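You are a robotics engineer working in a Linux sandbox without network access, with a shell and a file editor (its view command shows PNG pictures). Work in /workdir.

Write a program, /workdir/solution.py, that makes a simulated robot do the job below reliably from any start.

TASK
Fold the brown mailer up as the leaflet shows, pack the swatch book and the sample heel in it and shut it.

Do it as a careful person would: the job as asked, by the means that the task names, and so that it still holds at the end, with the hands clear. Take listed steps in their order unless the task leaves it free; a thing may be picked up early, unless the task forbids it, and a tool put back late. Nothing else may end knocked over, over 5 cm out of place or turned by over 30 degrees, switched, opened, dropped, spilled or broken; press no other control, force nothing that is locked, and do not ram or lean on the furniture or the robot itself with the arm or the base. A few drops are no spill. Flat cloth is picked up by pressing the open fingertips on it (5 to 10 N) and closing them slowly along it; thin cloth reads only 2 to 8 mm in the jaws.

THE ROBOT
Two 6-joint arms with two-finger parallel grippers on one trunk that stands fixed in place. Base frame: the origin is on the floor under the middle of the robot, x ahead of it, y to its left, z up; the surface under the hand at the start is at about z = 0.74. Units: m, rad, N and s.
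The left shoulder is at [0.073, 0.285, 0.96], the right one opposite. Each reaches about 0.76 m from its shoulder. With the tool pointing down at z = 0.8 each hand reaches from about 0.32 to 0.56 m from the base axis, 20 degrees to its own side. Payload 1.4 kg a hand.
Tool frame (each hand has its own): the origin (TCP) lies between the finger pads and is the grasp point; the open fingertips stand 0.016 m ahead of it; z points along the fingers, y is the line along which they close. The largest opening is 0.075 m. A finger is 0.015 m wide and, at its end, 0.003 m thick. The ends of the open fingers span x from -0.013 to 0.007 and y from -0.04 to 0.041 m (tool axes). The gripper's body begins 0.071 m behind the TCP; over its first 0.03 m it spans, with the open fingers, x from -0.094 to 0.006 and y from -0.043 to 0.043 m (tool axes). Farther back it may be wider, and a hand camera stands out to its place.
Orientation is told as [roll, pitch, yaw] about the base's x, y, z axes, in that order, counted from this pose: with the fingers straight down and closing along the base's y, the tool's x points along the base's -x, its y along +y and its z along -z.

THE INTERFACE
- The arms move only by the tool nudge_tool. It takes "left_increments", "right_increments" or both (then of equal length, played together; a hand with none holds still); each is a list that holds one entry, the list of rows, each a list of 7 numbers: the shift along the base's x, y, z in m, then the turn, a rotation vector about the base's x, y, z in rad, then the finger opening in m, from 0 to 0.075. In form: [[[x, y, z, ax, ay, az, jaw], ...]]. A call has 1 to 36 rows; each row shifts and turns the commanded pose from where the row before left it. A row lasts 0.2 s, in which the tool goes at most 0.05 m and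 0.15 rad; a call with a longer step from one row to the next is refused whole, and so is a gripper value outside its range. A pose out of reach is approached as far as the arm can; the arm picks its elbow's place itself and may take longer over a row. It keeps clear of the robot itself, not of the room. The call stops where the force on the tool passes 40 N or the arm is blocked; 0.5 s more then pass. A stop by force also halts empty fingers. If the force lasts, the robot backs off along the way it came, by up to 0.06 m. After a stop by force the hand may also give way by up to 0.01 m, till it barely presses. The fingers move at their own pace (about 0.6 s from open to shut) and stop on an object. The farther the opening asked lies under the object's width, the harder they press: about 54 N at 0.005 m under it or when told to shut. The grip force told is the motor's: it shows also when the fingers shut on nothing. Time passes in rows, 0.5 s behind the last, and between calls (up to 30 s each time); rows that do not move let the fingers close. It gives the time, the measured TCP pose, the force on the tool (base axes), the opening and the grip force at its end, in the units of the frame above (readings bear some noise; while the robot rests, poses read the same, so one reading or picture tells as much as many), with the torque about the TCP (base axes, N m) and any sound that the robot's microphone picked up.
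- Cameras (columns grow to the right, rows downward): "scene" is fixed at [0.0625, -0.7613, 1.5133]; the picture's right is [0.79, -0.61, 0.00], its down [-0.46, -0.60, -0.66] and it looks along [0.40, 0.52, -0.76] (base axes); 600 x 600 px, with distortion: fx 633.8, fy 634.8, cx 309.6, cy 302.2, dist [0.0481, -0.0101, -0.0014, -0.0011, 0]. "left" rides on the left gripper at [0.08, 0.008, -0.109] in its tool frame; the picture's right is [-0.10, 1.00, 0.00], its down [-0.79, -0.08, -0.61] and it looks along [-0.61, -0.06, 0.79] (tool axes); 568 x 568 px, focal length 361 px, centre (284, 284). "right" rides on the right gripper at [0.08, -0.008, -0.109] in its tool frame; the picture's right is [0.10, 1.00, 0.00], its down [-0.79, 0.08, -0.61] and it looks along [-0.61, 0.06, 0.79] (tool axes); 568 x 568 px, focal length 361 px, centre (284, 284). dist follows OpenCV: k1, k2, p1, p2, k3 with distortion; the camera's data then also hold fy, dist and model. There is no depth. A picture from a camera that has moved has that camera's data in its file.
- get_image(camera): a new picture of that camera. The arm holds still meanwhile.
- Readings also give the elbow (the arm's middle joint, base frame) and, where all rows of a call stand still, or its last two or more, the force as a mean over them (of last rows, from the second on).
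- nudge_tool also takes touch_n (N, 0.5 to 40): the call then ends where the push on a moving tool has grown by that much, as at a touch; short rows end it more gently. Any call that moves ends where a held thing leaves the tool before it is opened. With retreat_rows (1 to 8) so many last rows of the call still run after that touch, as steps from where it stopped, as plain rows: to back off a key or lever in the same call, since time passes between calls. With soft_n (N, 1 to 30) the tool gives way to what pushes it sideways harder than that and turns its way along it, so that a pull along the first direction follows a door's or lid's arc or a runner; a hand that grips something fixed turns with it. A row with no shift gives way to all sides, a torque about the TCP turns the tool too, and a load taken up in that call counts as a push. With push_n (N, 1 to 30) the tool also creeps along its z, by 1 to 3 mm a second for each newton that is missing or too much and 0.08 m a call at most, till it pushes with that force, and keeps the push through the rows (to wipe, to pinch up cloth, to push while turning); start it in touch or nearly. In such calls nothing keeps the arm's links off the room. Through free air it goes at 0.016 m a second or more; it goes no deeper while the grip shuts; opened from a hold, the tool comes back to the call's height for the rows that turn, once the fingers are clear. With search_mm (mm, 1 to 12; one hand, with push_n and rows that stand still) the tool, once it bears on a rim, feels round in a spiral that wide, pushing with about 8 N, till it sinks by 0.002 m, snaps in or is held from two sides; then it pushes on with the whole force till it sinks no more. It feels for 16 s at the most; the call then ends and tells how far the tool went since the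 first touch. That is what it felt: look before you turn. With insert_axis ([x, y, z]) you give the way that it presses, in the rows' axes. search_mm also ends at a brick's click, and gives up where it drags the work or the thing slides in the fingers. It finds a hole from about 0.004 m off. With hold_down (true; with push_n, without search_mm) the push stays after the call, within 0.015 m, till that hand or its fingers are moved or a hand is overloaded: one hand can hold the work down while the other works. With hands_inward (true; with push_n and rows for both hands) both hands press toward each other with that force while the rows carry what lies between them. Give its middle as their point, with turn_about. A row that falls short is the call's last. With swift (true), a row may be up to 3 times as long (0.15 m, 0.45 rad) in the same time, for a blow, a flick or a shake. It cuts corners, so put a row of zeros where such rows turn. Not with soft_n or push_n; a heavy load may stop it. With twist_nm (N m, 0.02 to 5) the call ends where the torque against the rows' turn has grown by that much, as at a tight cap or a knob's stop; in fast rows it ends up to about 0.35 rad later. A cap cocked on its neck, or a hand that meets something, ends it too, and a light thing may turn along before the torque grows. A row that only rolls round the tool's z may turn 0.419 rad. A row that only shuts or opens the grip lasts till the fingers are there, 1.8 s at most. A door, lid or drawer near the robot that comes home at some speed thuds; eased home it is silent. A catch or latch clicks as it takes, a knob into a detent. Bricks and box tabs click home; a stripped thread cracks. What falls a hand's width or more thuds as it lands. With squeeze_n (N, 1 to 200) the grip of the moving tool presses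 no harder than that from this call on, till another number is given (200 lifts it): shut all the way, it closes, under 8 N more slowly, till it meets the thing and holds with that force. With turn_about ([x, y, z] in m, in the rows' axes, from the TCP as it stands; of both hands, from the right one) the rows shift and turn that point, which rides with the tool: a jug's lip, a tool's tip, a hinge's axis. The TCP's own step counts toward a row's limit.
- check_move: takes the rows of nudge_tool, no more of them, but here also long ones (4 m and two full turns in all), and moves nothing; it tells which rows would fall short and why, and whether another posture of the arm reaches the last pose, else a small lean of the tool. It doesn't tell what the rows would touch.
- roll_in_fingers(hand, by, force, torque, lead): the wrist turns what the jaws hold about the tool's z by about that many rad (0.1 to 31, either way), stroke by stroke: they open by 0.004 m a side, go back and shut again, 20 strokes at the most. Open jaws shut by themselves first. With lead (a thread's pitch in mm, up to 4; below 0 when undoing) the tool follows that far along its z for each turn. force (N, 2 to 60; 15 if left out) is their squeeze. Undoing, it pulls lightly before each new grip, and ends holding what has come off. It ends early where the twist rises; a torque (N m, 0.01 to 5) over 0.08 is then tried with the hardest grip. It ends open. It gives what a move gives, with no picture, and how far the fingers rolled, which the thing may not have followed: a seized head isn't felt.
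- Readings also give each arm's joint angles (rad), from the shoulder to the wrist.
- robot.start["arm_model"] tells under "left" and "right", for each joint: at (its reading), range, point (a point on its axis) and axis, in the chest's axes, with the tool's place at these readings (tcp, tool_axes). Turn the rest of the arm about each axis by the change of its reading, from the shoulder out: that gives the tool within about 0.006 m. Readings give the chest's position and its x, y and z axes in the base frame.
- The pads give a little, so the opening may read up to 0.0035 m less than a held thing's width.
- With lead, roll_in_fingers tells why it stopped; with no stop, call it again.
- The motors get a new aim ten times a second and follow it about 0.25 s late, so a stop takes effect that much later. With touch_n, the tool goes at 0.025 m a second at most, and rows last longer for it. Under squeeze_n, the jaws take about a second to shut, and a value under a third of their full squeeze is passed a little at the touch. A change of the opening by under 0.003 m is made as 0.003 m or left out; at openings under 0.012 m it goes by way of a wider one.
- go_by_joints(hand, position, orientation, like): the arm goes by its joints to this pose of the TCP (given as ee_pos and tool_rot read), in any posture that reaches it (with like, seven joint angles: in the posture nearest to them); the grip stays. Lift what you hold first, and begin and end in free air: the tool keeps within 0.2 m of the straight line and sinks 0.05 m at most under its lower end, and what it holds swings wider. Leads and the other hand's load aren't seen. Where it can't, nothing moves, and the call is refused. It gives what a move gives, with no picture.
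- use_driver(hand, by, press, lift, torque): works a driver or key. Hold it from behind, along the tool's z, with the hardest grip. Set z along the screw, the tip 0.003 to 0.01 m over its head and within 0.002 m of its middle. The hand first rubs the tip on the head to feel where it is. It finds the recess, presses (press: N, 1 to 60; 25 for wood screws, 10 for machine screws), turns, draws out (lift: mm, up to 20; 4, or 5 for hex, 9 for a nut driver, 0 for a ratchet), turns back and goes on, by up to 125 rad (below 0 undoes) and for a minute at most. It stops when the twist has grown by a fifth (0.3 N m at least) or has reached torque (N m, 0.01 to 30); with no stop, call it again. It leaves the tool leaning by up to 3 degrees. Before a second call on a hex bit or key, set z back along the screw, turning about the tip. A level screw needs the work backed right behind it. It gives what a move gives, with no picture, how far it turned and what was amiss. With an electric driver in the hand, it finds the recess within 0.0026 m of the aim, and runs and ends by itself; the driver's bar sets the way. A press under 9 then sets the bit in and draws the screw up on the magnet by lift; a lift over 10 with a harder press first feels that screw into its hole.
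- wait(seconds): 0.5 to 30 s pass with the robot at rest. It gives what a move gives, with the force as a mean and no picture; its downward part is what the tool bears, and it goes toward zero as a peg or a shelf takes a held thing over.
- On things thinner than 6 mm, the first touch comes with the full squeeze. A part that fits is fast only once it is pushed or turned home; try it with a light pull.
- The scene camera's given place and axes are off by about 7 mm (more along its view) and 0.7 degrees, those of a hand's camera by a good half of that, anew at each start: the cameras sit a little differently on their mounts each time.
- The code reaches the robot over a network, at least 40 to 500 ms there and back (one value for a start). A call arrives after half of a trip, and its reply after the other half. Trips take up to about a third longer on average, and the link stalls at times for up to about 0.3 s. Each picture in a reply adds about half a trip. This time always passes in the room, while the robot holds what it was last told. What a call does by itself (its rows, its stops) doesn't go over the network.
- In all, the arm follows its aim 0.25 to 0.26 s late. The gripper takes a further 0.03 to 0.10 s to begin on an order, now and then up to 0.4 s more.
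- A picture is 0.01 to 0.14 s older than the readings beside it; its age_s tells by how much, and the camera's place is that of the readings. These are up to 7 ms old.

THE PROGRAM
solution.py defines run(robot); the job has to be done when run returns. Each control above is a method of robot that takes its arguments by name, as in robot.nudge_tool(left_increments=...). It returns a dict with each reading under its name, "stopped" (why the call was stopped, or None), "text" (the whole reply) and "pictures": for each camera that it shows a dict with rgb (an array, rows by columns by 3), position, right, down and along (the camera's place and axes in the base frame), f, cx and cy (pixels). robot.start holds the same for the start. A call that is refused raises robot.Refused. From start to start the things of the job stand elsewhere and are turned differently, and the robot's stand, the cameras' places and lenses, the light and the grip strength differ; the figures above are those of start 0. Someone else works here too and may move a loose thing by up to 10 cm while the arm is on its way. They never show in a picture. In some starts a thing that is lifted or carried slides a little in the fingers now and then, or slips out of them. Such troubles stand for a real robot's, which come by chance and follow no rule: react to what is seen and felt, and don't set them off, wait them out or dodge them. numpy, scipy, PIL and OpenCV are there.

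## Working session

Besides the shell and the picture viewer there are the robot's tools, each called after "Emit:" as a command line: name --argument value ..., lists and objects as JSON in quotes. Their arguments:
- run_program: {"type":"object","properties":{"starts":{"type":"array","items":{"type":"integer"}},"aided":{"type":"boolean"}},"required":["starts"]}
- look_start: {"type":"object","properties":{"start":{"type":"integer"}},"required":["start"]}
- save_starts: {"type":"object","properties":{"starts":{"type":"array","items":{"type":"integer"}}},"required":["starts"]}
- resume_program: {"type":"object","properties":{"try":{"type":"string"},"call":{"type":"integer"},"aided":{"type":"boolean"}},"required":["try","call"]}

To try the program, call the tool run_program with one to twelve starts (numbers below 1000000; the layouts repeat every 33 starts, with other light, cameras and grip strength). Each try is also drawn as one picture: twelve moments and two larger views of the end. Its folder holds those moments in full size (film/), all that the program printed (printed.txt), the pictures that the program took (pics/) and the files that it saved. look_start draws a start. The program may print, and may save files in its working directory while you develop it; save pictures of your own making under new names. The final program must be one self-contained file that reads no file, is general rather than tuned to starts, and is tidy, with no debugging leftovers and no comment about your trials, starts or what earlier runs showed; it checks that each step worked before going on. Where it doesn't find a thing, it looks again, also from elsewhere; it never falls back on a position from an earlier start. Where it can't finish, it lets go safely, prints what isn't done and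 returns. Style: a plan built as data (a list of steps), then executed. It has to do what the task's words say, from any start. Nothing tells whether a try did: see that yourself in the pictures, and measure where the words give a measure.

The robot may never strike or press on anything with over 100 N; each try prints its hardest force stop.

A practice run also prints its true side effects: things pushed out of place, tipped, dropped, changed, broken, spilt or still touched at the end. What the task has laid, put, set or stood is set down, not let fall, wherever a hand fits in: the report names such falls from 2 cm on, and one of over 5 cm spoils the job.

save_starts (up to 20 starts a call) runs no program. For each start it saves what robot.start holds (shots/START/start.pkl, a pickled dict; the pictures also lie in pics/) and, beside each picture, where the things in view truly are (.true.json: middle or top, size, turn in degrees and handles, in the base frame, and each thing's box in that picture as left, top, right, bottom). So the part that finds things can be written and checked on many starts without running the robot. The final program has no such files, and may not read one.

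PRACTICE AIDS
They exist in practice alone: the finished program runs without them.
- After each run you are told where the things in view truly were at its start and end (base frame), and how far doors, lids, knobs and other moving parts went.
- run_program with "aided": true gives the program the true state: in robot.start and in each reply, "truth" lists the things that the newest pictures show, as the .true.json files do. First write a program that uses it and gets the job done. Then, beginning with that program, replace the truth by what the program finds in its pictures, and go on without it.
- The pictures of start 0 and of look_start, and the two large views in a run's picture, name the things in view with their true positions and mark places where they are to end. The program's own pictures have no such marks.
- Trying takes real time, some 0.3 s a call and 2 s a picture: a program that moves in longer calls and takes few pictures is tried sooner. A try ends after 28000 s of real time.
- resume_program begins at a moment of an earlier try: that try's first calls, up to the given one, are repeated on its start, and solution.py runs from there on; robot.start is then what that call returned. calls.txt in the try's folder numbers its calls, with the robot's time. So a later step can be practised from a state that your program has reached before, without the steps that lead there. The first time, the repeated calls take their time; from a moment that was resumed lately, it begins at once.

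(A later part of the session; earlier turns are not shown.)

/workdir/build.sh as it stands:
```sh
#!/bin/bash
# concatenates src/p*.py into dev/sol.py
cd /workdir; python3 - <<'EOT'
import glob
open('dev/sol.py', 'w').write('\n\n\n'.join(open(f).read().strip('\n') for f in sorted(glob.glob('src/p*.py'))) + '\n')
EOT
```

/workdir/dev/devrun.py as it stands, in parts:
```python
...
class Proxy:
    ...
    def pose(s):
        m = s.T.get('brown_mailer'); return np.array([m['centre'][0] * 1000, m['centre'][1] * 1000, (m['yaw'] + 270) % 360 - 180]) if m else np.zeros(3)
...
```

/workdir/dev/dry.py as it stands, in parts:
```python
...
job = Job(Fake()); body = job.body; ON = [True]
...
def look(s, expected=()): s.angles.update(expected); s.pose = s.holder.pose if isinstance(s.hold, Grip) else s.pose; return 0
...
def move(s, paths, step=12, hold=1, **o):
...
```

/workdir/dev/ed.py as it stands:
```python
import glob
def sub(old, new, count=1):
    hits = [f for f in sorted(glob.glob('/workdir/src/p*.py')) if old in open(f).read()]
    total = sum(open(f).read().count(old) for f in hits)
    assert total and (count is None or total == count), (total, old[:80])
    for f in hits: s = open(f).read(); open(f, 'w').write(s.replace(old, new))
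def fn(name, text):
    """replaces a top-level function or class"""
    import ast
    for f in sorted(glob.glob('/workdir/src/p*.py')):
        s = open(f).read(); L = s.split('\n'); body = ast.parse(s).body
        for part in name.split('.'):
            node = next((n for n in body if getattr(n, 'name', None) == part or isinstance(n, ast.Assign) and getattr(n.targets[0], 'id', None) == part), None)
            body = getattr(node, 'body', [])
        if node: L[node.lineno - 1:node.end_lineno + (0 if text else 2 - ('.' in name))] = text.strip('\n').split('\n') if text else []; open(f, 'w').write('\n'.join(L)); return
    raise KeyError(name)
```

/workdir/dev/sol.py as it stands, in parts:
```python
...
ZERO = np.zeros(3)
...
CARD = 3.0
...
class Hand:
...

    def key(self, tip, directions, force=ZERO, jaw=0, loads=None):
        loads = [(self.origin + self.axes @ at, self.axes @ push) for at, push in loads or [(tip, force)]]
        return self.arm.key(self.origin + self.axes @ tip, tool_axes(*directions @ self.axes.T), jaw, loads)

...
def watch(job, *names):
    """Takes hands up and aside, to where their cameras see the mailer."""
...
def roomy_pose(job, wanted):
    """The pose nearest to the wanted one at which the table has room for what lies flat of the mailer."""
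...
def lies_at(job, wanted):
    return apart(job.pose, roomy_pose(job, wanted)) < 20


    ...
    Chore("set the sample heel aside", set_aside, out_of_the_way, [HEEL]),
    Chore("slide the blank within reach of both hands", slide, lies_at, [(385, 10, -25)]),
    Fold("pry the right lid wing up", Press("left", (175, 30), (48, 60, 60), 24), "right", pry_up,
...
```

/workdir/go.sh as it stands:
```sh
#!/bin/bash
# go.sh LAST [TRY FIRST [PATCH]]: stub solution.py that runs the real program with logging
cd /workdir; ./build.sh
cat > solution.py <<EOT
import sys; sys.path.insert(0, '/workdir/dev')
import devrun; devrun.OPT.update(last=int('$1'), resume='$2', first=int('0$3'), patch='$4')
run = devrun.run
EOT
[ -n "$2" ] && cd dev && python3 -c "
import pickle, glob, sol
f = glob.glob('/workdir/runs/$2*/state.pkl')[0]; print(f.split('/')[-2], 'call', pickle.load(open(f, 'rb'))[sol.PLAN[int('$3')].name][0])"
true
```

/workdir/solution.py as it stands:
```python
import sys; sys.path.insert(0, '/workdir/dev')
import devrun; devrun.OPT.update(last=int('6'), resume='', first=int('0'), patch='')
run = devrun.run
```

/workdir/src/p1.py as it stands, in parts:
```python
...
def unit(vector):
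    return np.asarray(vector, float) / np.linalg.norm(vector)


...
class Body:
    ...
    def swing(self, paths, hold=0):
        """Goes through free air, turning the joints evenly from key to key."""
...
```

```bash
cd /workdir && cat runs/074_start5/log.txt
```

```text
== 0 find the mailer, the swatch book and the sample heel (#0, 0 s)
 #1 stand_aside:2 @395,-87,2 book=324,266,748,124,0 heel=369,-461,748,30,0
== 1 set the swatch book aside (#51, 87 s)
 #55 pick_up:9 l[-63,362,54 e2,1,2 g75.0] 
 #57 pick_up:14 l[-62,358,8 e1,1,1 g75.0] 
 #58 pick_up:15 l[-63,358,7 e0,1,0 g43.4] 
 #59 pick_up:16 l[-66,357,20 e-3,1,-2 g43.4] book=322,267,761,124,1
 #60 set_aside:7 l[38,464,22 e-2,-2,0 g43.4] book=423,376,763,-161,1
 #61 set_aside:9 l[39,464,8 e-1,-1,1 g43.4] book=423,376,749,-161,1
 #62 open_a_little:2 l[39,464,8 e-1,-1,1 g53.4] 
 #63 set_aside:10 l[13,460,89 e-2,-1,-3 g53.4] 
== 2 set the sample heel aside (#65, 114 s)
== 3 slide the blank within reach of both hands (#65, 114 s)
 #67 slide:21 l[-25,114,2 e-2,1,-1 g0.0] r[23,112,3 e0,0,0 g0.0] 
 #68 slide:22 l[18,211,1 e-20,-5,-2 g0.0] r[-17,5,5 e15,2,2 g0.0] @395,-10,-13
 #69 slide:23 l[36,213,89 e-3,-3,-4 g0.0] r[-33,6,89 e0,2,-4 g0.0] 
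 #73 LOOK1 d-10,1,0  
 #75 slide:21 l[-41,108,2 e-3,-1,-1 g0.0] r[37,109,3 e-1,0,0 g0.0] 
 #76 slide:22 l[-37,126,1 e-18,-9,-2 g0.0] r[25,94,5 e17,1,2 g0.0] @395,1,-16
 #77 slide:23 l[-19,134,89 e-1,0,-4 g0.0] r[9,97,90 e0,3,-3 g0.0] 
 #81 LOOK2 d-11,0,0  
== 4 pry the right lid wing up (#81, 144 s)
 #84 LOOK3 d-10,0,0  
 #85 take:2 l[156,39,25 e-2,-1,2 g0.0] 
 #86 take:3 l[167,34,-5 e-8,4,-8 g0.0] 
 #88 LOOK4 d-9,-1,0  
 #90 pry_up:11 r[197,167,1 e-1,-2,1 g0.0] 
 #91 pry_up:12 r[199,145,4 e1,-4,4 g0.0] l[166,30,-5 e-9,-1,-8 g0.0] 
 #92 pry_up:13 r[202,136,35 e11,3,-6 g0.0] rw=34
 #93 pry_up:14 r[194,171,63 e-4,2,-5 g0.0] l[166,33,-6 e-8,3,-9 g0.0] rw=13
 #96 LOOK5 d-9,1,0 rw=13(13) 
== 5 break the creases of the front and back walls (#96, 179 s)
 #97 release:1 l[114,65,72 e0,0,-3 g0.0] 
 #100 LOOK6 d-10,2,0  
 #101 take:2 l[-85,45,30 e0,1,3 g0.0] 
 #102 take:3 l[-88,34,1 e-3,4,-2 g0.0] 
 #104 LOOK7 d-10,2,0  
 #106 break_long_creases:8 r[201,141,2 e-2,9,-1 g0.0] 
 #107 break_long_creases:9 r[206,96,56 e3,8,4 g0.0] lo=2 front=8 back=5 rw=30 lid=2 @397,3,-16 TILT8
 #108 break_long_creases:10 r[48,90,247 e1,2,-1 g0.0] ro=2 front=60 back=8 rw=22 lid=8 @366,12,-16 TILT61
 #109 break_long_creases:11 r[193,83,48 e-2,3,-4 g0.0] lo=3 front=18 back=0 rw=16 lid=1 @395,4,-16 TILT18
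 #110 release:1 l[-90,83,85 e-3,3,-3 g0.0] lo=1 front=22 TILT16
 #111 approach:4  TILT16
 #112 take:2 l[0,77,28 e1,0,2 g0.0]  TILT16
 #113 take:3 l[0,70,2 e0,8,-1 g0.0] lfe=5 lo=7 lbe=5 ro=0 front=18 back=13 rw=37 lid=5 @392,-3,-18 TILT6
 #114 break_long_creases:13 r[79,88,129 e3,8,-12 g0.0] lfe=2 lo=4 lbe=-4 front=22 back=77 rw=21 lw=-4 @385,-1,-22 TILT3
 #115 break_long_creases:14 r[182,190,72 e-2,0,-2 g0.0] lo=1 lbe=-1 back=32 rw=18 lw=-2 lid=0
 #118 LOOK8 d-10,1,0 front=21(22) back=32(33) 
== 6 turn the mailer square to the robot (#118, 232 s)
 #119 release:1 l[-5,124,82 e-2,3,-5 g0.0] 
 #122 slide:21 l[-24,114,2 e-3,1,-1 g0.0] r[19,115,4 e-3,2,1 g0.0] 
 #123 slide:22 l[-24,113,3 e16,8,0 g0.0] r[26,117,2 e-64,32,-1 g0.0] 
 #124 slide:23 l[-44,108,89 e-4,4,-4 g0.0] r[86,86,91 e-4,2,-2 g0.0] @390,-1,-19
 #128 LOOK9 d-10,1,0  
 #130 slide:21 l[-22,115,2 e-4,2,-1 g0.0] r[14,116,4 e-4,3,1 g0.0] 
 #131 slide:22 l[-22,115,3 e14,8,0 g0.0] r[21,118,1 e-57,25,-2 g0.0] 
 #132 slide:23 l[-38,112,89 e-2,6,-4 g0.0] r[73,94,89 e-4,1,-4 g0.0] back=31 @396,0,-16
 #136 LOOK10 d-10,1,0  
 #138 slide:21 l[-19,117,2 e-3,3,-1 g0.0] r[13,114,4 e-3,0,1 g0.0] 
 #139 slide:22 l[-19,115,3 e16,9,0 g0.0] r[18,116,2 e-48,16,-1 g0.0] 
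 #140 slide:23 l[-38,112,90 e-3,5,-3 g0.0] r[62,102,89 e-4,2,-4 g0.0] @401,2,-14
 #144 LOOK11 d-11,0,0  
 #146 slide:21 l[-19,117,2 e-5,3,-1 g0.0] r[11,116,4 e-3,2,1 g0.0] 
 #147 slide:22 l[-19,116,3 e14,9,0 g0.0] r[15,118,2 e-40,12,-1 g0.0] 
 #148 slide:23 l[-36,111,91 e-3,5,-2 g0.0] r[50,106,90 e-5,0,-3 g0.0] 
 #152 LOOK12 d-11,1,0  
 #154 slide:21 l[-18,118,2 e-4,4,-1 g0.0] r[11,114,4 e-3,0,1 g0.0] 
 #155 slide:22 l[-18,116,3 e16,11,0 g0.0] r[15,118,2 e-36,10,-1 g0.0] 
 #156 slide:23 l[-35,111,90 e-1,5,-3 g0.0] r[46,106,89 e-5,-2,-4 g0.0] @406,3,-12
 #160 LOOK13 d-11,1,0  
 #162 slide:21 l[-17,119,2 e-5,4,-1 g0.0] r[9,115,3 e-3,1,0 g0.0] 
 #163 slide:22 l[-18,116,3 e15,11,0 g0.0] r[12,117,2 e-33,6,-1 g0.0] 
 #164 slide:23 l[-38,111,92 e-5,5,-1 g0.0] r[38,110,89 e-6,-1,-4 g0.0] 
 #168 LOOK14 d-10,0,0  
 #170 slide:21 l[-16,119,2 e-4,5,-1 g0.0] r[9,114,3 e-3,0,0 g0.0] 
 #171 slide:22 l[-17,116,3 e16,11,0 g0.0] r[12,117,2 e-28,4,-1 g0.0] 
 #172 slide:23 l[-36,111,91 e-2,6,-2 g0.0] r[36,115,89 e-5,2,-4 g0.0] @409,4,-11
 #176 LOOK15 d-10,0,0  
 #178 slide:21 l[-17,117,2 e-6,3,-1 g0.0] r[8,115,3 e-4,0,0 g0.0] 
 #179 slide:22 l[-18,115,3 e15,9,0 g0.0] r[10,117,2 e-27,3,-1 g0.0] 
 #180 slide:23 l[-35,112,90 e-2,7,-3 g0.0] r[34,114,89 e-4,0,-4 g0.0] 
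 #184 LOOK16 d-10,1,0  
 #186 slide:21 l[-15,119,2 e-5,5,-1 g0.0] r[9,115,3 e-2,0,0 g0.0] 
 #187 slide:22 l[-16,116,3 e15,11,0 g0.0] r[11,117,2 e-23,2,-1 g0.0] 
 #188 slide:23 l[-34,112,90 e-2,7,-3 g0.0] r[29,116,89 e-5,0,-4 g0.0] @411,4,-10
 #192 LOOK17 d-11,1,0  
END #192 back=30 front=22 rw=17
```

```bash
cd /workdir/dev && python3 - <<'EOF'
from ed import *
fn('slide', '''
def dragging(job, arm, start, way, part, height, force):
    """The key of a fingertip that drags the card, at a part of the way."""
    hand, ahead = job.hand(arm.name, start + part * way), job.hand(arm.name, start + (part + 0.01) * way)
    tip = np.array([0, 115, CARD + height])
    outward = (hand.place(tip) - arm.base) * (1, 1, 0)
    lean = np.interp(np.linalg.norm(outward), (420, 620), (0.35, 0.85))
    directions = np.array([lean * unit(outward) - Z, -outward]) @ hand.axes
    friction = 0.55 * (part > 0) * unit(ahead.place(tip) - hand.place(tip)) @ hand.axes
    return hand.key(tip, directions, force * (friction - Z))


def slide(job, wanted):
    """Slides and turns the mailer under two fingertips, a stretch at a time."""
    def keys(*stations):
        return {arm: [dragging(job, arm, start, way, *station) for station in stations] for arm in job.arms.values()}

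    for _ in range(6):
        if lies_at(job, wanted):
            return
        turn = np.clip((wanted[2] - job.pose[2] + 180) % 360 - 180, -40, 40)
        start, way = np.r_[job.pose[:2], -turn / 2], roomy_pose(job, (*wanted[:2], job.pose[2] + turn)) - job.pose
        job.body.swing(keys((0, 90, 0), (0, 25, 0)))
        job.body.move(keys((0, 0, 0), (0, 0, 12)))
        job.body.move(keys(*[(part, 0, 12) for part in np.linspace(0.01, 1.1, 5)]))
        job.body.move(keys((1.1, 0, 0), (1.1, 90, 0)), step=20, hold=0)
        watch(job, *job.arms)
        job.pose = job.pose + way
        job.look()
''')
sub('''    def key(self, tip, directions, force=ZERO, jaw=0, loads=None):
        loads = [(self.origin + self.axes @ at, self.axes @ push) for at, push in loads or [(tip, force)]]
        return self.arm.key(self.origin + self.axes @ tip,''', '''    def place(self, point):
        return self.origin + self.axes @ point

    def key(self, tip, directions, force=ZERO, jaw=0, loads=None):
        loads = [(self.place(at), self.axes @ push) for at, push in loads or [(tip, force)]]
        return self.arm.key(self.place(tip),''')
sub("(385, 10, -25)", "(385, -10, -30)"); sub("roomy_pose(job, wanted)) < 20", "roomy_pose(job, wanted)) < 15")
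EOF
cd ..; ./go.sh 13 074 3; cd dev; python3 dry.py 5 3 6
```

```text
074_start5 call 65
3 slide the blank within reach of both hands
    slide 945 swing ARMS=13
    slide 946  ARMS=14 TRUNK=7
    slide 947  TRUNK=-1
    slide 948  ARMS=10 TRUNK=0
    watch 695 swing TRUNK=4
4 pry the right lid wing up
    pry_up 969  ARMS=13
    pry_up 970  ARMS=16
5 break the creases of the front and back walls
6 turn the mailer square to the robot
    slide 945 swing ARMS=7 TRUNK=2
    slide 946  ARMS=8 TRUNK=-1
    slide 947  ARMS=19 TRUNK=-1
    slide 948  ARMS=9 TRUNK=0
    watch 695 swing TRUNK=8
```

Emit:
resume_program --try "074_start5" --call 65 --aided true

```text
start 5: the program ran to its end; ended at 496 s after 161 calls; force stops 0; side effects: mailer front is still touched; picture: runs/075_start5/film.png
truly, at the start (base frame, m): brown mailer middle [0.395, -0.087, 0.741], turned -88.0 degrees; swatch book middle [0.324, 0.266, 0.748], turned 124.0 degrees; brown mailer inside top [0.399, -0.087, 0.743], turned -88.0 degrees; sample heel middle [0.369, -0.461, 0.748], turned 30.0 degrees; brown mailer left front ear middle [0.297, 0.039, 0.741], turned to -0.0 degrees (shut 90.0, open 0.0); brown mailer left wall top middle [0.39, 0.083, 0.741], turned to 0.0 degrees (shut 90.0, open 0.0); brown mailer left outer wall middle [0.391, 0.048, 0.741], turned to 0.0 degrees (shut 90.0, open 0.0); brown mailer left inner wall middle [0.389, 0.117, 0.741], turned to 0.0 degrees (shut 90.0, open 0.0); brown mailer right front ear middle [0.305, -0.218, 0.741], turned to -0.0 degrees (shut 90.0, open 0.0); brown mailer left back ear middle [0.485, 0.045, 0.741], turned to 0.0 degrees (shut 90.0, open 0.0); brown mailer right outer wall middle [0.4, -0.222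, 0.741], turned to 0.0 degrees (shut 90.0, open 0.0); brown mailer right wall top middle [0.401, -0.257, 0.741], turned to 0.0 degrees (shut 90.0, open 0.0); brown mailer right inner wall middle [0.402, -0.291, 0.741], turned to 0.0 degrees (shut 90.0, open 0.0); brown mailer front wall middle [0.3, -0.09, 0.741], turned to 0.0 degrees (shut 90.0, open 0.0); brown mailer right back ear middle [0.494, -0.212, 0.741], turned to 0.0 degrees (shut 90.0, open 0.0); brown mailer back wall middle [0.491, -0.084, 0.741], turned to -0.0 degrees (shut 90.0, open 0.0)
truly, at the end (base frame, m): brown mailer middle [0.424, -0.001, 0.742], turned -90.0 degrees; swatch book middle [0.423, 0.376, 0.748], turned -161.0 degrees; brown mailer inside top [0.428, -0.001, 0.743], turned -90.0 degrees; sample heel middle [0.369, -0.461, 0.748], turned 30.0 degrees; brown mailer right front ear middle [0.385, -0.099, 0.774], turned to 94.5 degrees (shut 90.0, open 0.0); brown mailer front wall middle [0.357, -0.001, 0.773], turned to 84.9 degrees (shut 90.0, open 0.0); brown mailer right outer wall middle [0.423, -0.136, 0.742], turned to 0.6 degrees (shut 90.0, open 0.0); brown mailer right back ear middle [0.458, -0.102, 0.771], turned to 88.4 degrees (shut 90.0, open 0.0); brown mailer right wall top middle [0.423, -0.171, 0.742], turned to 0.0 degrees (shut 90.0, open 0.0); brown mailer back wall middle [0.487, -0.001, 0.773], turned to 91.9 degrees (shut 90.0, open 0.0); brown mailer right lid wing middle [0.473, -0.115, 0.868], turned to 22.4 degrees (shut 90.0, open 0.0); brown mailer right inner wall middle [0.423, -0.205, 0.743], turned to -0.0 degrees (shut 90.0, open 0.0); brown mailer left front ear middle [0.386, 0.096, 0.774], turned to 95.3 degrees (shut 90.0, open 0.0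); brown mailer lid middle [0.483, -0.001, 0.867], turned to 1.2 degrees (shut 90.0, open 0.0); brown mailer left lid wing middle [0.482, 0.114, 0.868], turned to 1.4 degrees (shut 90.0, open 0.0); brown mailer left back ear middle [0.459, 0.102, 0.771], turned to 83.0 degrees (shut 90.0, open 0.0)
truly, parts that move: brown mailer left front ear turns from 90 (shut) to 0 (open) degrees: -0 at the start, -3.6 to 161.7 on the way, 95.3 at the end; brown mailer left wall top turns from 90 (shut) to 0 (open) degrees: 0 at the start, -0.2 to 0.3 on the way, -0.2 at the end; brown mailer left outer wall turns from 90 (shut) to 0 (open) degrees: 0 at the start, 0 to 4.7 on the way, 0.5 at the end; brown mailer left inner wall turns from 90 (shut) to 0 (open) degrees: 0 at the start, 0 to 0.2 on the way, 0.2 at the end; brown mailer right front ear turns from 90 (shut) to 0 (open) degrees: -0 at the start, -3.6 to 160.3 on the way, 94.5 at the end; brown mailer left back ear turns from 90 (shut) to 0 (open) degrees: 0 at the start, -61.3 to 141 on the way, 83 at the end; brown mailer right outer wall turns from 90 (shut) to 0 (open) degrees: 0 at the start, 0 to 2.8 on the way, 0.6 at the end; brown mailer right wall top turns from 90 (shut) to 0 (open) degrees: 0 at the start, 0 to 0.1 on the way, 0 at the end
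END #226 back=92 front=85 lbe=83 lfe=95 rbe=88 rfe=94 rw=22
```

```bash
cd /workdir && grep -v "take:\|release:\|slide:1[13]\|LOOK[0-9]* d[-0-9,]* *$" runs/075_start5/log.txt | sed 's/ g0.0//g'; ./go.sh 99 075 13
```

```text
== 3 slide the blank within reach of both hands (#65, 0 s)
 #66 slide:10 @395,-87,2 book=423,376,748,-161,0 heel=369,-461,748,30,0
 #68 slide:12 l[44,199,2 e0,7,-1] r[-33,19,4 e5,-4,1] @396,-19,-23
 #76 slide:12 l[-40,122,2 e1,5,-1] r[30,99,3 e-3,-2,0] @396,-12,-28
== 4 pry the right lid wing up (#81, 145 s)
 #90 pry_up:11 r[198,168,0 e0,-1,0] 
 #91 pry_up:12 r[196,144,1 e-2,-5,1] l[167,28,-5 e-7,-2,-8] 
 #92 pry_up:13 r[197,120,44 e-1,-8,2] rw=56
 #93 pry_up:14 r[196,169,62 e-2,-1,-6] l[167,31,-5 e-7,1,-8] rw=24
 #96 LOOK4 d-10,2,0 rw=24(24) 
== 5 break the creases of the front and back walls (#96, 179 s)
 #106 break_long_creases:8 r[206,138,2 e3,6,-1] 
 #107 break_long_creases:9 r[208,91,54 e5,3,2] lo=2 ro=2 front=8 back=5 rw=32 lid=2 TILT8
 #108 break_long_creases:10 r[50,87,247 e3,-1,-2] front=60 back=9 rw=29 lid=8 @370,4,-27 TILT60
 #109 break_long_creases:11 r[196,80,50 e2,0,-3] lo=3 front=16 back=-0 lid=1 @397,-10,-28 TILT16
 #111 approach:4  TILT15
 #114 break_long_creases:13 r[82,86,128 e7,6,-14] lfe=1 lo=2 lbe=1 back=77 rw=29 lw=-4 @387,-9,-32 TILT2
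 #115 break_long_creases:14 r[184,187,71 e0,-3,-3] back=32 lw=-1 lid=0
 #116 watch:4 ro=0
 #118 LOOK7 d-9,0,0 front=20(22) back=32(33) 
== 6 turn the mailer square to the robot (#118, 233 s)
 #123 slide:12 l[-82,85,2 e-7,-7,-1] r[107,45,5 e2,-6,2] back=30 @407,0,-6
== 7 fold the front wall up (#128, 254 s)
 #137 fold_front:5 r[-143,48,7 e0,0,-1] 
 #138 fold_front:6 r[-34,46,35 e1,-2,3] lfe=-4 rfe=-4 front=136
 #139 fold_front:8 r[-106,98,96 e-1,-2,-4] lfe=-1 rfe=-1 front=74
 #142 LOOK11 d-10,1,0 front=74(74) 
== 8 fold the back wall up (#142, 280 s)
 #153 fold_back:7 r[9,53,40 e-20,1,8] lbe=-16 rbe=-16 back=144 lid=2
 #154 wait 18 lbe=-61 front=66 rbe=-61 back=157 rw=16 lid=-2
 #155 fold_back:9 r[99,198,134 e-1,-2,-3] lbe=-32 rbe=-32 back=95 rw=23
 #156 watch:4 lid=0
 #158 LOOK14 d-10,1,0 back=95(95) lbe=-30(-32) rbe=-31(-32) rw=28(23) 
== 9 turn the right front ear in (#158, 340 s)
 #170 fold_ear:9 r[-88,135,17 e-1,-2,0] 
 #171 fold_ear:14 r[-47,68,20 e-7,-3,0] rfe=160 back=87
 #172 wait 6 
 #173 fold_ear:16 r[-53,174,84 e-3,0,-3] rfe=95
 #176 LOOK17 d-10,0,0 rfe=88(95) 
== 10 turn the right back ear in (#176, 378 s)
 #178 LOOK18 d-11,0,0 rfe=88(95) 
 #180 fold_ear:13 r[69,132,12 e-11,-2,-5] rbe=7
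 #181 fold_ear:14 r[44,71,26 e4,0,5] rbe=150 back=81
 #182 wait 6 
 #183 fold_ear:16 r[-15,172,71 e2,-2,-3] rbe=88
 #186 LOOK19 d-10,1,1 rfe=88(95) rbe=89(88) 
== 11 turn the left front ear in (#186, 406 s)
 #193 LOOK20 d-11,1,0 rfe=88(95) 
 #199 LOOK21 d-11,1,0 rfe=88(95) 
 #201 fold_ear:9 l[-90,138,19 e-3,1,3] 
 #202 fold_ear:14 l[-50,70,21 e-9,-1,0] lfe=162
 #203 wait 6 
 #204 fold_ear:16 l[-51,177,85 e-4,0,-1] lfe=95
 #207 LOOK22 d-12,-1,-1 lfe=88(95) rfe=88(95) 
== 12 turn the left back ear in (#207, 449 s)
 #209 LOOK23 d-12,0,0 lfe=88(95) rfe=88(95) 
 #211 fold_ear:13 l[67,134,13 e-13,0,-4] lbe=11 back=85
 #212 fold_ear:14 l[42,72,26 e1,1,6] lbe=141 back=78
 #213 wait 6 
 #214 fold_ear:16 l[-16,176,71 e-2,1,-1] lbe=83
 #217 LOOK24 d-11,0,0 lfe=88(95) lbe=88(83) rfe=88(94) 
== 13 set the back wall upright (#217, 477 s)
 #219 LOOK25 d-12,-1,0 lfe=88(95) rfe=88(94) rbe=94(88) 
 #221 right_back_wall:6 l[113,82,88 e-1,2,0] 
 #222 right_back_wall:7 l[60,80,105 e0,0,3] front=88 back=92 lw=2 lid=4 TILT3
 #223 right_back_wall:8 l[93,200,99 e-3,0,3] front=85
 #224 watch:4 lid=1
 #226 LOOK26 d-12,0,0 back=92(92) lfe=88(95) rfe=88(94) rbe=95(88) 
END #226 back=92 front=85 lbe=83 lfe=95 rbe=88 rfe=94 rw=22
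075_start5 call 217
```

Emit:
resume_program --try "075_start5" --call 217 --aided true

```text
start 5: the program ran to its end; ended at 728 s after 116 calls; force stops 0; side effects: none; picture: runs/076_start5/film.png
truly, at the start (base frame, m): brown mailer middle [0.395, -0.087, 0.741], turned -88.0 degrees; swatch book middle [0.324, 0.266, 0.748], turned 124.0 degrees; brown mailer inside top [0.399, -0.087, 0.743], turned -88.0 degrees; sample heel middle [0.369, -0.461, 0.748], turned 30.0 degrees; brown mailer left front ear middle [0.297, 0.039, 0.741], turned to -0.0 degrees (shut 90.0, open 0.0); brown mailer left wall top middle [0.39, 0.083, 0.741], turned to 0.0 degrees (shut 90.0, open 0.0); brown mailer left outer wall middle [0.391, 0.048, 0.741], turned to 0.0 degrees (shut 90.0, open 0.0); brown mailer left inner wall middle [0.389, 0.117, 0.741], turned to 0.0 degrees (shut 90.0, open 0.0); brown mailer right front ear middle [0.305, -0.218, 0.741], turned to -0.0 degrees (shut 90.0, open 0.0); brown mailer left back ear middle [0.485, 0.045, 0.741], turned to 0.0 degrees (shut 90.0, open 0.0); brown mailer right outer wall middle [0.4, -0.222, 0.741], turned to 0.0 degrees (shut 90.0, open 0.0); brown mailer right wall top middle [0.401, -0.257, 0.741], turned to 0.0 degrees (shut 90.0, open 0.0); brown mailer right inner wall middle [0.402, -0.291, 0.741], turned to 0.0 degrees (shut 90.0, open 0.0); brown mailer front wall middle [0.3, -0.09, 0.741], turned to 0.0 degrees (shut 90.0, open 0.0); brown mailer right back ear middle [0.494, -0.212, 0.741], turned to 0.0 degrees (shut 90.0, open 0.0); brown mailer back wall middle [0.491, -0.084, 0.741], turned to -0.0 degrees (shut 90.0, open 0.0)
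truly, at the end (base frame, m): brown mailer middle [0.478, 0.02, 0.741], turned -112.0 degrees; swatch book middle [0.423, 0.376, 0.748], turned -161.0 degrees; brown mailer inside top [0.481, 0.018, 0.743], turned -112.0 degrees; sample heel middle [0.369, -0.461, 0.748], turned 30.0 degrees; brown mailer right lid wing middle [0.521, -0.121, 0.865], turned to 22.4 degrees (shut 90.0, open 0.0); brown mailer left inner wall middle [0.522, 0.128, 0.809], turned to 78.4 degrees (shut 90.0, open 0.0); brown mailer left front ear middle [0.472, 0.127, 0.779], turned to 95.3 degrees (shut 90.0, open 0.0); brown mailer left wall top middle [0.532, 0.154, 0.793], turned to 28.0 degrees (shut 90.0, open 0.0); brown mailer right inner wall middle [0.401, -0.169, 0.742], turned to -0.0 degrees (shut 90.0, open 0.0); brown mailer right wall top middle [0.414, -0.137, 0.742], turned to 0.1 degrees (shut 90.0, open 0.0); brown mailer right back ear middle [0.481, -0.091, 0.779], turned to 88.1 degrees (shut 90.0, open 0.0); brown mailer right front ear middle [0.398, -0.053, 0.779], turned to 94.8 degrees (shut 90.0, open 0.0); brown mailer left outer wall middle [0.524, 0.134, 0.766], turned to 50.1 degrees (shut 90.0, open 0.0); brown mailer right outer wall middle [0.427, -0.105, 0.741], turned to -0.0 degrees (shut 90.0, open 0.0); brown mailer tuck flap middle [0.598, -0.029, 0.947], turned to 0.0 degrees (shut 90.0, open 0.0); brown mailer front wall middle [0.41, 0.048, 0.771], turned to 72.1 degrees (shut 90.0, open 0.0)
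truly, parts that move: brown mailer left front ear turns from 90 (shut) to 0 (open) degrees: -0 at the start, -3.6 to 161.7 on the way, 95.3 at the end; brown mailer left wall top turns from 90 (shut) to 0 (open) degrees: 0 at the start, -0.2 to 56.3 on the way, 28 at the end; brown mailer left outer wall turns from 90 (shut) to 0 (open) degrees: 0 at the start, 0 to 90.8 on the way, 50.1 at the end; brown mailer left inner wall turns from 90 (shut) to 0 (open) degrees: 0 at the start, 0 to 137.4 on the way, 78.4 at the end; brown mailer right front ear turns from 90 (shut) to 0 (open) degrees: -0 at the start, -3.6 to 160.3 on the way, 94.8 at the end; brown mailer left back ear turns from 90 (shut) to 0 (open) degrees: 0 at the start, -61.3 to 141 on the way, 82.9 at the end; brown mailer right outer wall turns from 90 (shut) to 0 (open) degrees: 0 at the start, 0 to 2.8 on the way, -0 at the end; brown mailer right wall top turns from 90 (shut) to 0 (open) degrees: 0 at the start, 0 to 0.1 on the way, 0.1 at the end
  TROUBLE the side wall's tabs haven't clicked home
  STOP None row 13 (row 13: the arm would meet the other arm; short by 0.011 m and 0.0 rad)
  TROUBLE a row fell short
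  STOP None row 1 (row 1: the arm would meet the other arm; short by 0.015 m and 0.0 rad)
  TROUBLE the side wall's tabs haven't clicked home
FAILED 16 roll the left side wall over the side wall's tabs haven't clicked home
END #333 back=74 front=72 lbe=83 lfe=95 li=78 lo=50 lt=28 rbe=88 rfe=95 rw=22
```

```bash
cd /workdir && cat > lg.sh <<'EOF'
#!/bin/bash
# lg.sh RUNPREFIX [first last]: the log of these steps
cd /workdir; for d in runs/$1*; do echo "#### $d"; awk -v a=${2:-0} -v b=${3:-99} '/^== /{on=($2>=a && $2<=b)} on' $d/log.txt | grep -v "take:2\|release:\|LOOK[0-9]* d[-0-9,]* *$" | sed 's/ g0.0//g'; done
EOF
chmod +x lg.sh; ./lg.sh 076 14 | sed -E 's/ [lr][fb]e=[0-9]+\([0-9]+\)//g' | grep -v "LOOK[0-9]* d[-0-9,]* *$"
```

```text
#### runs/076_start5
== 14 bend the left lid wing back (#226, 496 s)
== 15 pry the left inner wall up (#226, 496 s)
 #233 take:3 r[-66,55,23 e0,1,1 g55.4] 
 #234 take:4 r[-64,55,23 e2,1,2 g2.2] front=85 @426,-1,-1
 #235 take:6 r[-17,51,23 e-5,-3,1 g2.2] front=88 back=88 @470,6,1
 #236 take:7 r[-20,53,18 e-8,0,-3 g2.2] 
 #240 pry_up:11 l[-15,257,-1 e-3,0,-1] 
 #241 pry_up:12 l[-16,233,-1 e-4,-4,-1] r[-68,53,19 e-8,-5,-2 g2.2] 
 #242 pry_up:13 l[-15,204,52 e-3,-10,4] lt=10 li=50
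 #243 pry_up:14 l[-18,257,69 e-6,0,-2] r[-67,58,18 e-8,-1,-3 g2.2] lt=-0 li=23
 #246 LOOK4 d-12,-1,0 li=24(23) 
== 16 roll the left side wall over (#246, 536 s)
 #250 roll_side_wall:22 l[-12,214,17 e-4,3,2] lt=2 lo=2 li=24
 #251 roll_side_wall:23 l[-19,99,91 e-5,-1,4 g51.8] lo=88 lbe=89 back=86
 #252 roll_side_wall:25 l[-13,95,78 e-5,2,2 g59.8] lt=6 lo=90 li=33
 #253 roll_side_wall:25 l[-14,90,67 e-6,6,-2 g57.0] lt=15 li=54
 #254 roll_side_wall:25 l[-17,87,55 e-9,5,-3 g48.1] li=90
 #255 roll_side_wall:25 l[-17,90,49 e-9,4,-1 g39.4] lo=86 li=113
 #256 roll_side_wall:27 l[-1,93,26 e-11,0,9 g26.6] lfe=90 lt=18 lo=90 li=137
 #257 roll_side_wall:28 l[1,102,24 e-9,2,7 g8.3] lt=56 li=123 @472,4,-1
 #258 roll_side_wall:29 l[-8,97,3 e-18,6,-9 g30.0] lt=54 li=111
 #259 roll_side_wall:30 l[-34,92,97 e-4,1,2 g30.0] lt=28 lo=52 li=78 lbe=84
  TROUBLE the side wall's tabs haven't clicked home
 #261 let_go:8 l[-70,234,152 e-5,1,2] 
 #262 let_go:8 l[-71,234,152 e-5,1,2 g12.0] 
 #263 let_go:8 l[-89,266,243 e-5,2,-1 g12.0] 
 #265 let_go:8 r[-63,54,22 e3,-3,4 g2.2] 
 #266 let_go:8 r[-64,55,20 e2,-3,1 g14.2] front=80 @474,5,0
 #267 let_go:8 r[-73,105,98 e0,-2,-6 g14.2] front=75
 #271 LOOK6 d39,-101,7 front=89(75) lo=0(51) lt=-2(28) li=22(78) lw=8(1) 
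 #275 LOOK7 d35,-106,6 front=89(75) lo=0(51) lt=-3(28) li=20(78) lw=12(1) rw=15(22) 
 #276 take:3 r[-62,54,22 e4,0,1 g55.2] 
 #277 take:4 r[-62,54,22 e4,0,1] 
 #278 take:6 r[-105,-58,15 e-1,2,-6] rfe=128 front=69 @471,29,-9
 #279 take:7 r[-121,-49,3 e-17,11,-18] rfe=118 @469,31,-10
 #281 LOOK8 d42,-131,8 front=89(68) lo=-5(51) lt=-8(28) li=15(78) lw=12(1) rw=16(22) 
 #282 roll_side_wall:21 lt=36 lo=45 li=76
 #283 roll_side_wall:22 l[1,203,69 e9,-8,54] lfe=123 lt=34 lo=91 li=60 lbe=96 front=66 @476,15,-18
 #284 roll_side_wall:23 l[-23,97,87 e-8,-3,1 g51.7] lfe=108 li=82 rfe=121 lbe=84 front=68 back=84
 #285 roll_side_wall:25 l[-19,86,85 e-11,-6,9 g59.3] lfe=105
 #286 roll_side_wall:25 l[-29,91,46 e-21,6,-23 g56.3] lfe=95 lo=52
 #287 roll_side_wall:25 l[-26,98,39 e-18,17,-19 g47.3] li=78
 #288 roll_side_wall:25 l[-24,96,38 e-16,11,-13 g39.4] 
 #289 roll_side_wall:27 l[13,93,32 e3,0,15 g26.0] back=72
 #290 roll_side_wall:28 l[11,99,26 e1,-1,9] rfe=119
 #291 roll_side_wall:29 l[-3,108,2 e-13,17,-10 g29.8] rfe=111 front=52
  STOP None row 13 (row 13: the arm would meet the other arm; short by 0.011 m and 0.0 rad)
 #292 roll_side_wall:30 l[-12,98,61 e18,7,-34 g29.9] front=55
  TROUBLE a row fell short
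 #293 let_go:8 l[-11,98,61 e0,0,0 g29.9] 
 #294 let_go:8 l[-12,98,61 e0,0,0 g41.9] 
  STOP None row 1 (row 1: the arm would meet the other arm; short by 0.015 m and 0.0 rad)
 #295 let_go:8 l[-12,98,61 e64,-3,-76 g41.9] 
 #297 let_go:8 r[-129,-26,6 e3,-2,3] front=57
 #298 let_go:8 r[-128,-27,7 e4,-2,3 g11.9] 
 #299 let_go:8 r[-133,17,88 e0,-1,-4 g12.0] lt=28 rfe=95
 #303 LOOK9 d18,-123,5 front=89(58) back=82(72) lo=-3(51) lt=-7(28) li=16(78) lw=12(1) rw=15(22) 
 #307 LOOK10 d14,-126,3 front=89(58) back=80(72) lo=-3(51) lt=-8(28) li=14(78) lw=12(1) rw=14(22) 
 #308 take:3 r[-67,53,20 e-1,-1,-1 g55.0] 
 #309 take:4 r[-65,52,21 e1,-2,0] 
 #310 take:6 r[-102,-27,18 e1,3,-4] rfe=111 @476,19,-20
 #311 take:7 r[-114,-15,3 e-11,16,-18] front=59
 #313 LOOK11 d11,-119,1 front=89(59) lid=-5(0) lo=0(51) lt=-5(28) li=17(78) lw=12(1) rw=13(22) 
 #314 roll_side_wall:21 lt=35 lo=50 li=76 lbe=81
 #315 roll_side_wall:22 l[-70,178,65 e10,-17,46] lfe=155 lo=89 li=68 rfe=119 lbe=89 front=74
 #316 roll_side_wall:23 l[-16,87,90 e-1,-14,4 g51.6] lfe=95 li=81 rfe=116 lbe=95 front=71 back=70 lid=-2
 #317 roll_side_wall:25 l[-20,72,86 e-12,-21,10 g59.8] lfe=119 rfe=119 lbe=120 front=74 back=74
 #318 roll_side_wall:25 l[-25,77,48 e-17,-7,-21 g56.6] lfe=96 lbe=83
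 #319 roll_side_wall:25 l[-26,84,36 e-18,2,-22 g48.6] lo=50 li=78
 #320 roll_side_wall:25 l[-23,85,38 e-15,-1,-12 g38.9] 
 #321 roll_side_wall:27 l[6,83,24 e-4,-10,7 g25.7] 
 #322 roll_side_wall:28 l[6,90,20 e-4,-10,3] 
 #323 roll_side_wall:29 l[-5,95,1 e-15,4,-11 g29.3] 
 #324 roll_side_wall:30 l[-33,92,89 e-3,1,-6 g29.6] 
 #325 roll_side_wall:31 lt=28 lw=-1
  TROUBLE the side wall's tabs haven't clicked home
 #326 let_go:8 l[-66,218,151 e-3,-6,-2] 
 #327 let_go:8 l[-65,218,154 e-3,-6,1 g12.0] 
 #328 let_go:8 l[-50,256,246 e34,0,1 g12.0] 
 #330 let_go:8 r[-106,-3,7 e2,-3,4] rfe=114 @478,19,-22
 #331 let_go:8 r[-105,-3,7 e2,-4,3 g12.0] rfe=112 front=72
 #332 let_go:8 r[-97,42,86 e0,-2,-6 g12.0] rfe=95
FAILED 16 roll the left side wall over the side wall's tabs haven't clicked home
END #333 back=74 front=72 lbe=83 lfe=95 li=78 lo=50 lt=28 rbe=88 rfe=95 rw=22
```

```bash
cd /workdir && grep -h "^down\|^shut\|^home\|^press\|^up\|click\|^15 \|^22 \|^28 " runs/06[3-6]_start5/printed.txt | cut -c1-150 | sed -E 's/ (bw|fw|lbe|lfe|rbe|rfe|rlw|llw)-?[0-9]+//g'; ls runs/076_start5/film
```

```text
shut [ 6 96 16] [ 3  0 -2] liw111 low90 lwt69 462,0,0 #163
   note: 170 heard click, click
home [10 92  8] [  2   0 -17] liw87 low90 lwt93 463,0,0 #170
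up [-28  90  93] [-1  0  2] liw87 low90 lwt92 462,0,0 #171
down [ 26 110  48] [  8  -5 -14] liw87 low90 lwt92 l-3 row91 471,9,3 #202
shut [ 27 105  40] [ 3 -3 -8] liw87 low90 lwt92 l-4 row90 471,9,3 #203
press [ 23 106  26] [  4  -2 -19] liw87 low90 lwt92 l-3 row90 471,9,3 #204
home [ 12 129  10] [  2  -4 -20] liw87 low90 lwt92 row91 471,11,3 #205
up [-31 105  92] [ 0 -2  0] liw87 low90 lwt92 row85 465,8,0 #206
down [ 5 82 31] [  8   0 -10] liw87 low90 lwt92 riw60 row90 rwt99 467,-2,1 #209
shut [ 9 89 31] [ 6  0 -9] liw87 low90 lwt92 riw104 row90 rwt76 468,-1,2 #210
   note: 211 heard click, click
home [ 2 97 12] [  7  -1 -24] liw87 low90 lwt92 riw99 row90 rwt80 468,-1,2 #211
up [-30  91  94] [-1  0  1] liw87 low90 lwt92 riw99 row90 rwt81 468,-1,2 #212
15 [ 3 95 13] [ 10  -1 -23] liw87 low90 lwt92 riw99 row90 rwt81 468,-1,1 #220
22 [ 1 94  8] [ 10   0 -28] liw87 low90 lwt92 riw99 row90 rwt81 468,-1,1 #221
28 [-3 96  3] [ 10   0 -32] liw87 low90 lwt92 riw99 row90 rwt81 468,-1,1 #222
up [-32  90  95] [ 1  0 -1] liw87 low90 lwt92 riw99 row90 rwt81 468,-1,1 #223
00_108s.png
01_134s.png
02_160s.png
03_211s.png
04_265s.png
05_347s.png
06_409s.png
07_478s.png
08_536s.png
09_596s.png
10_660s.png
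11_728s.png
```

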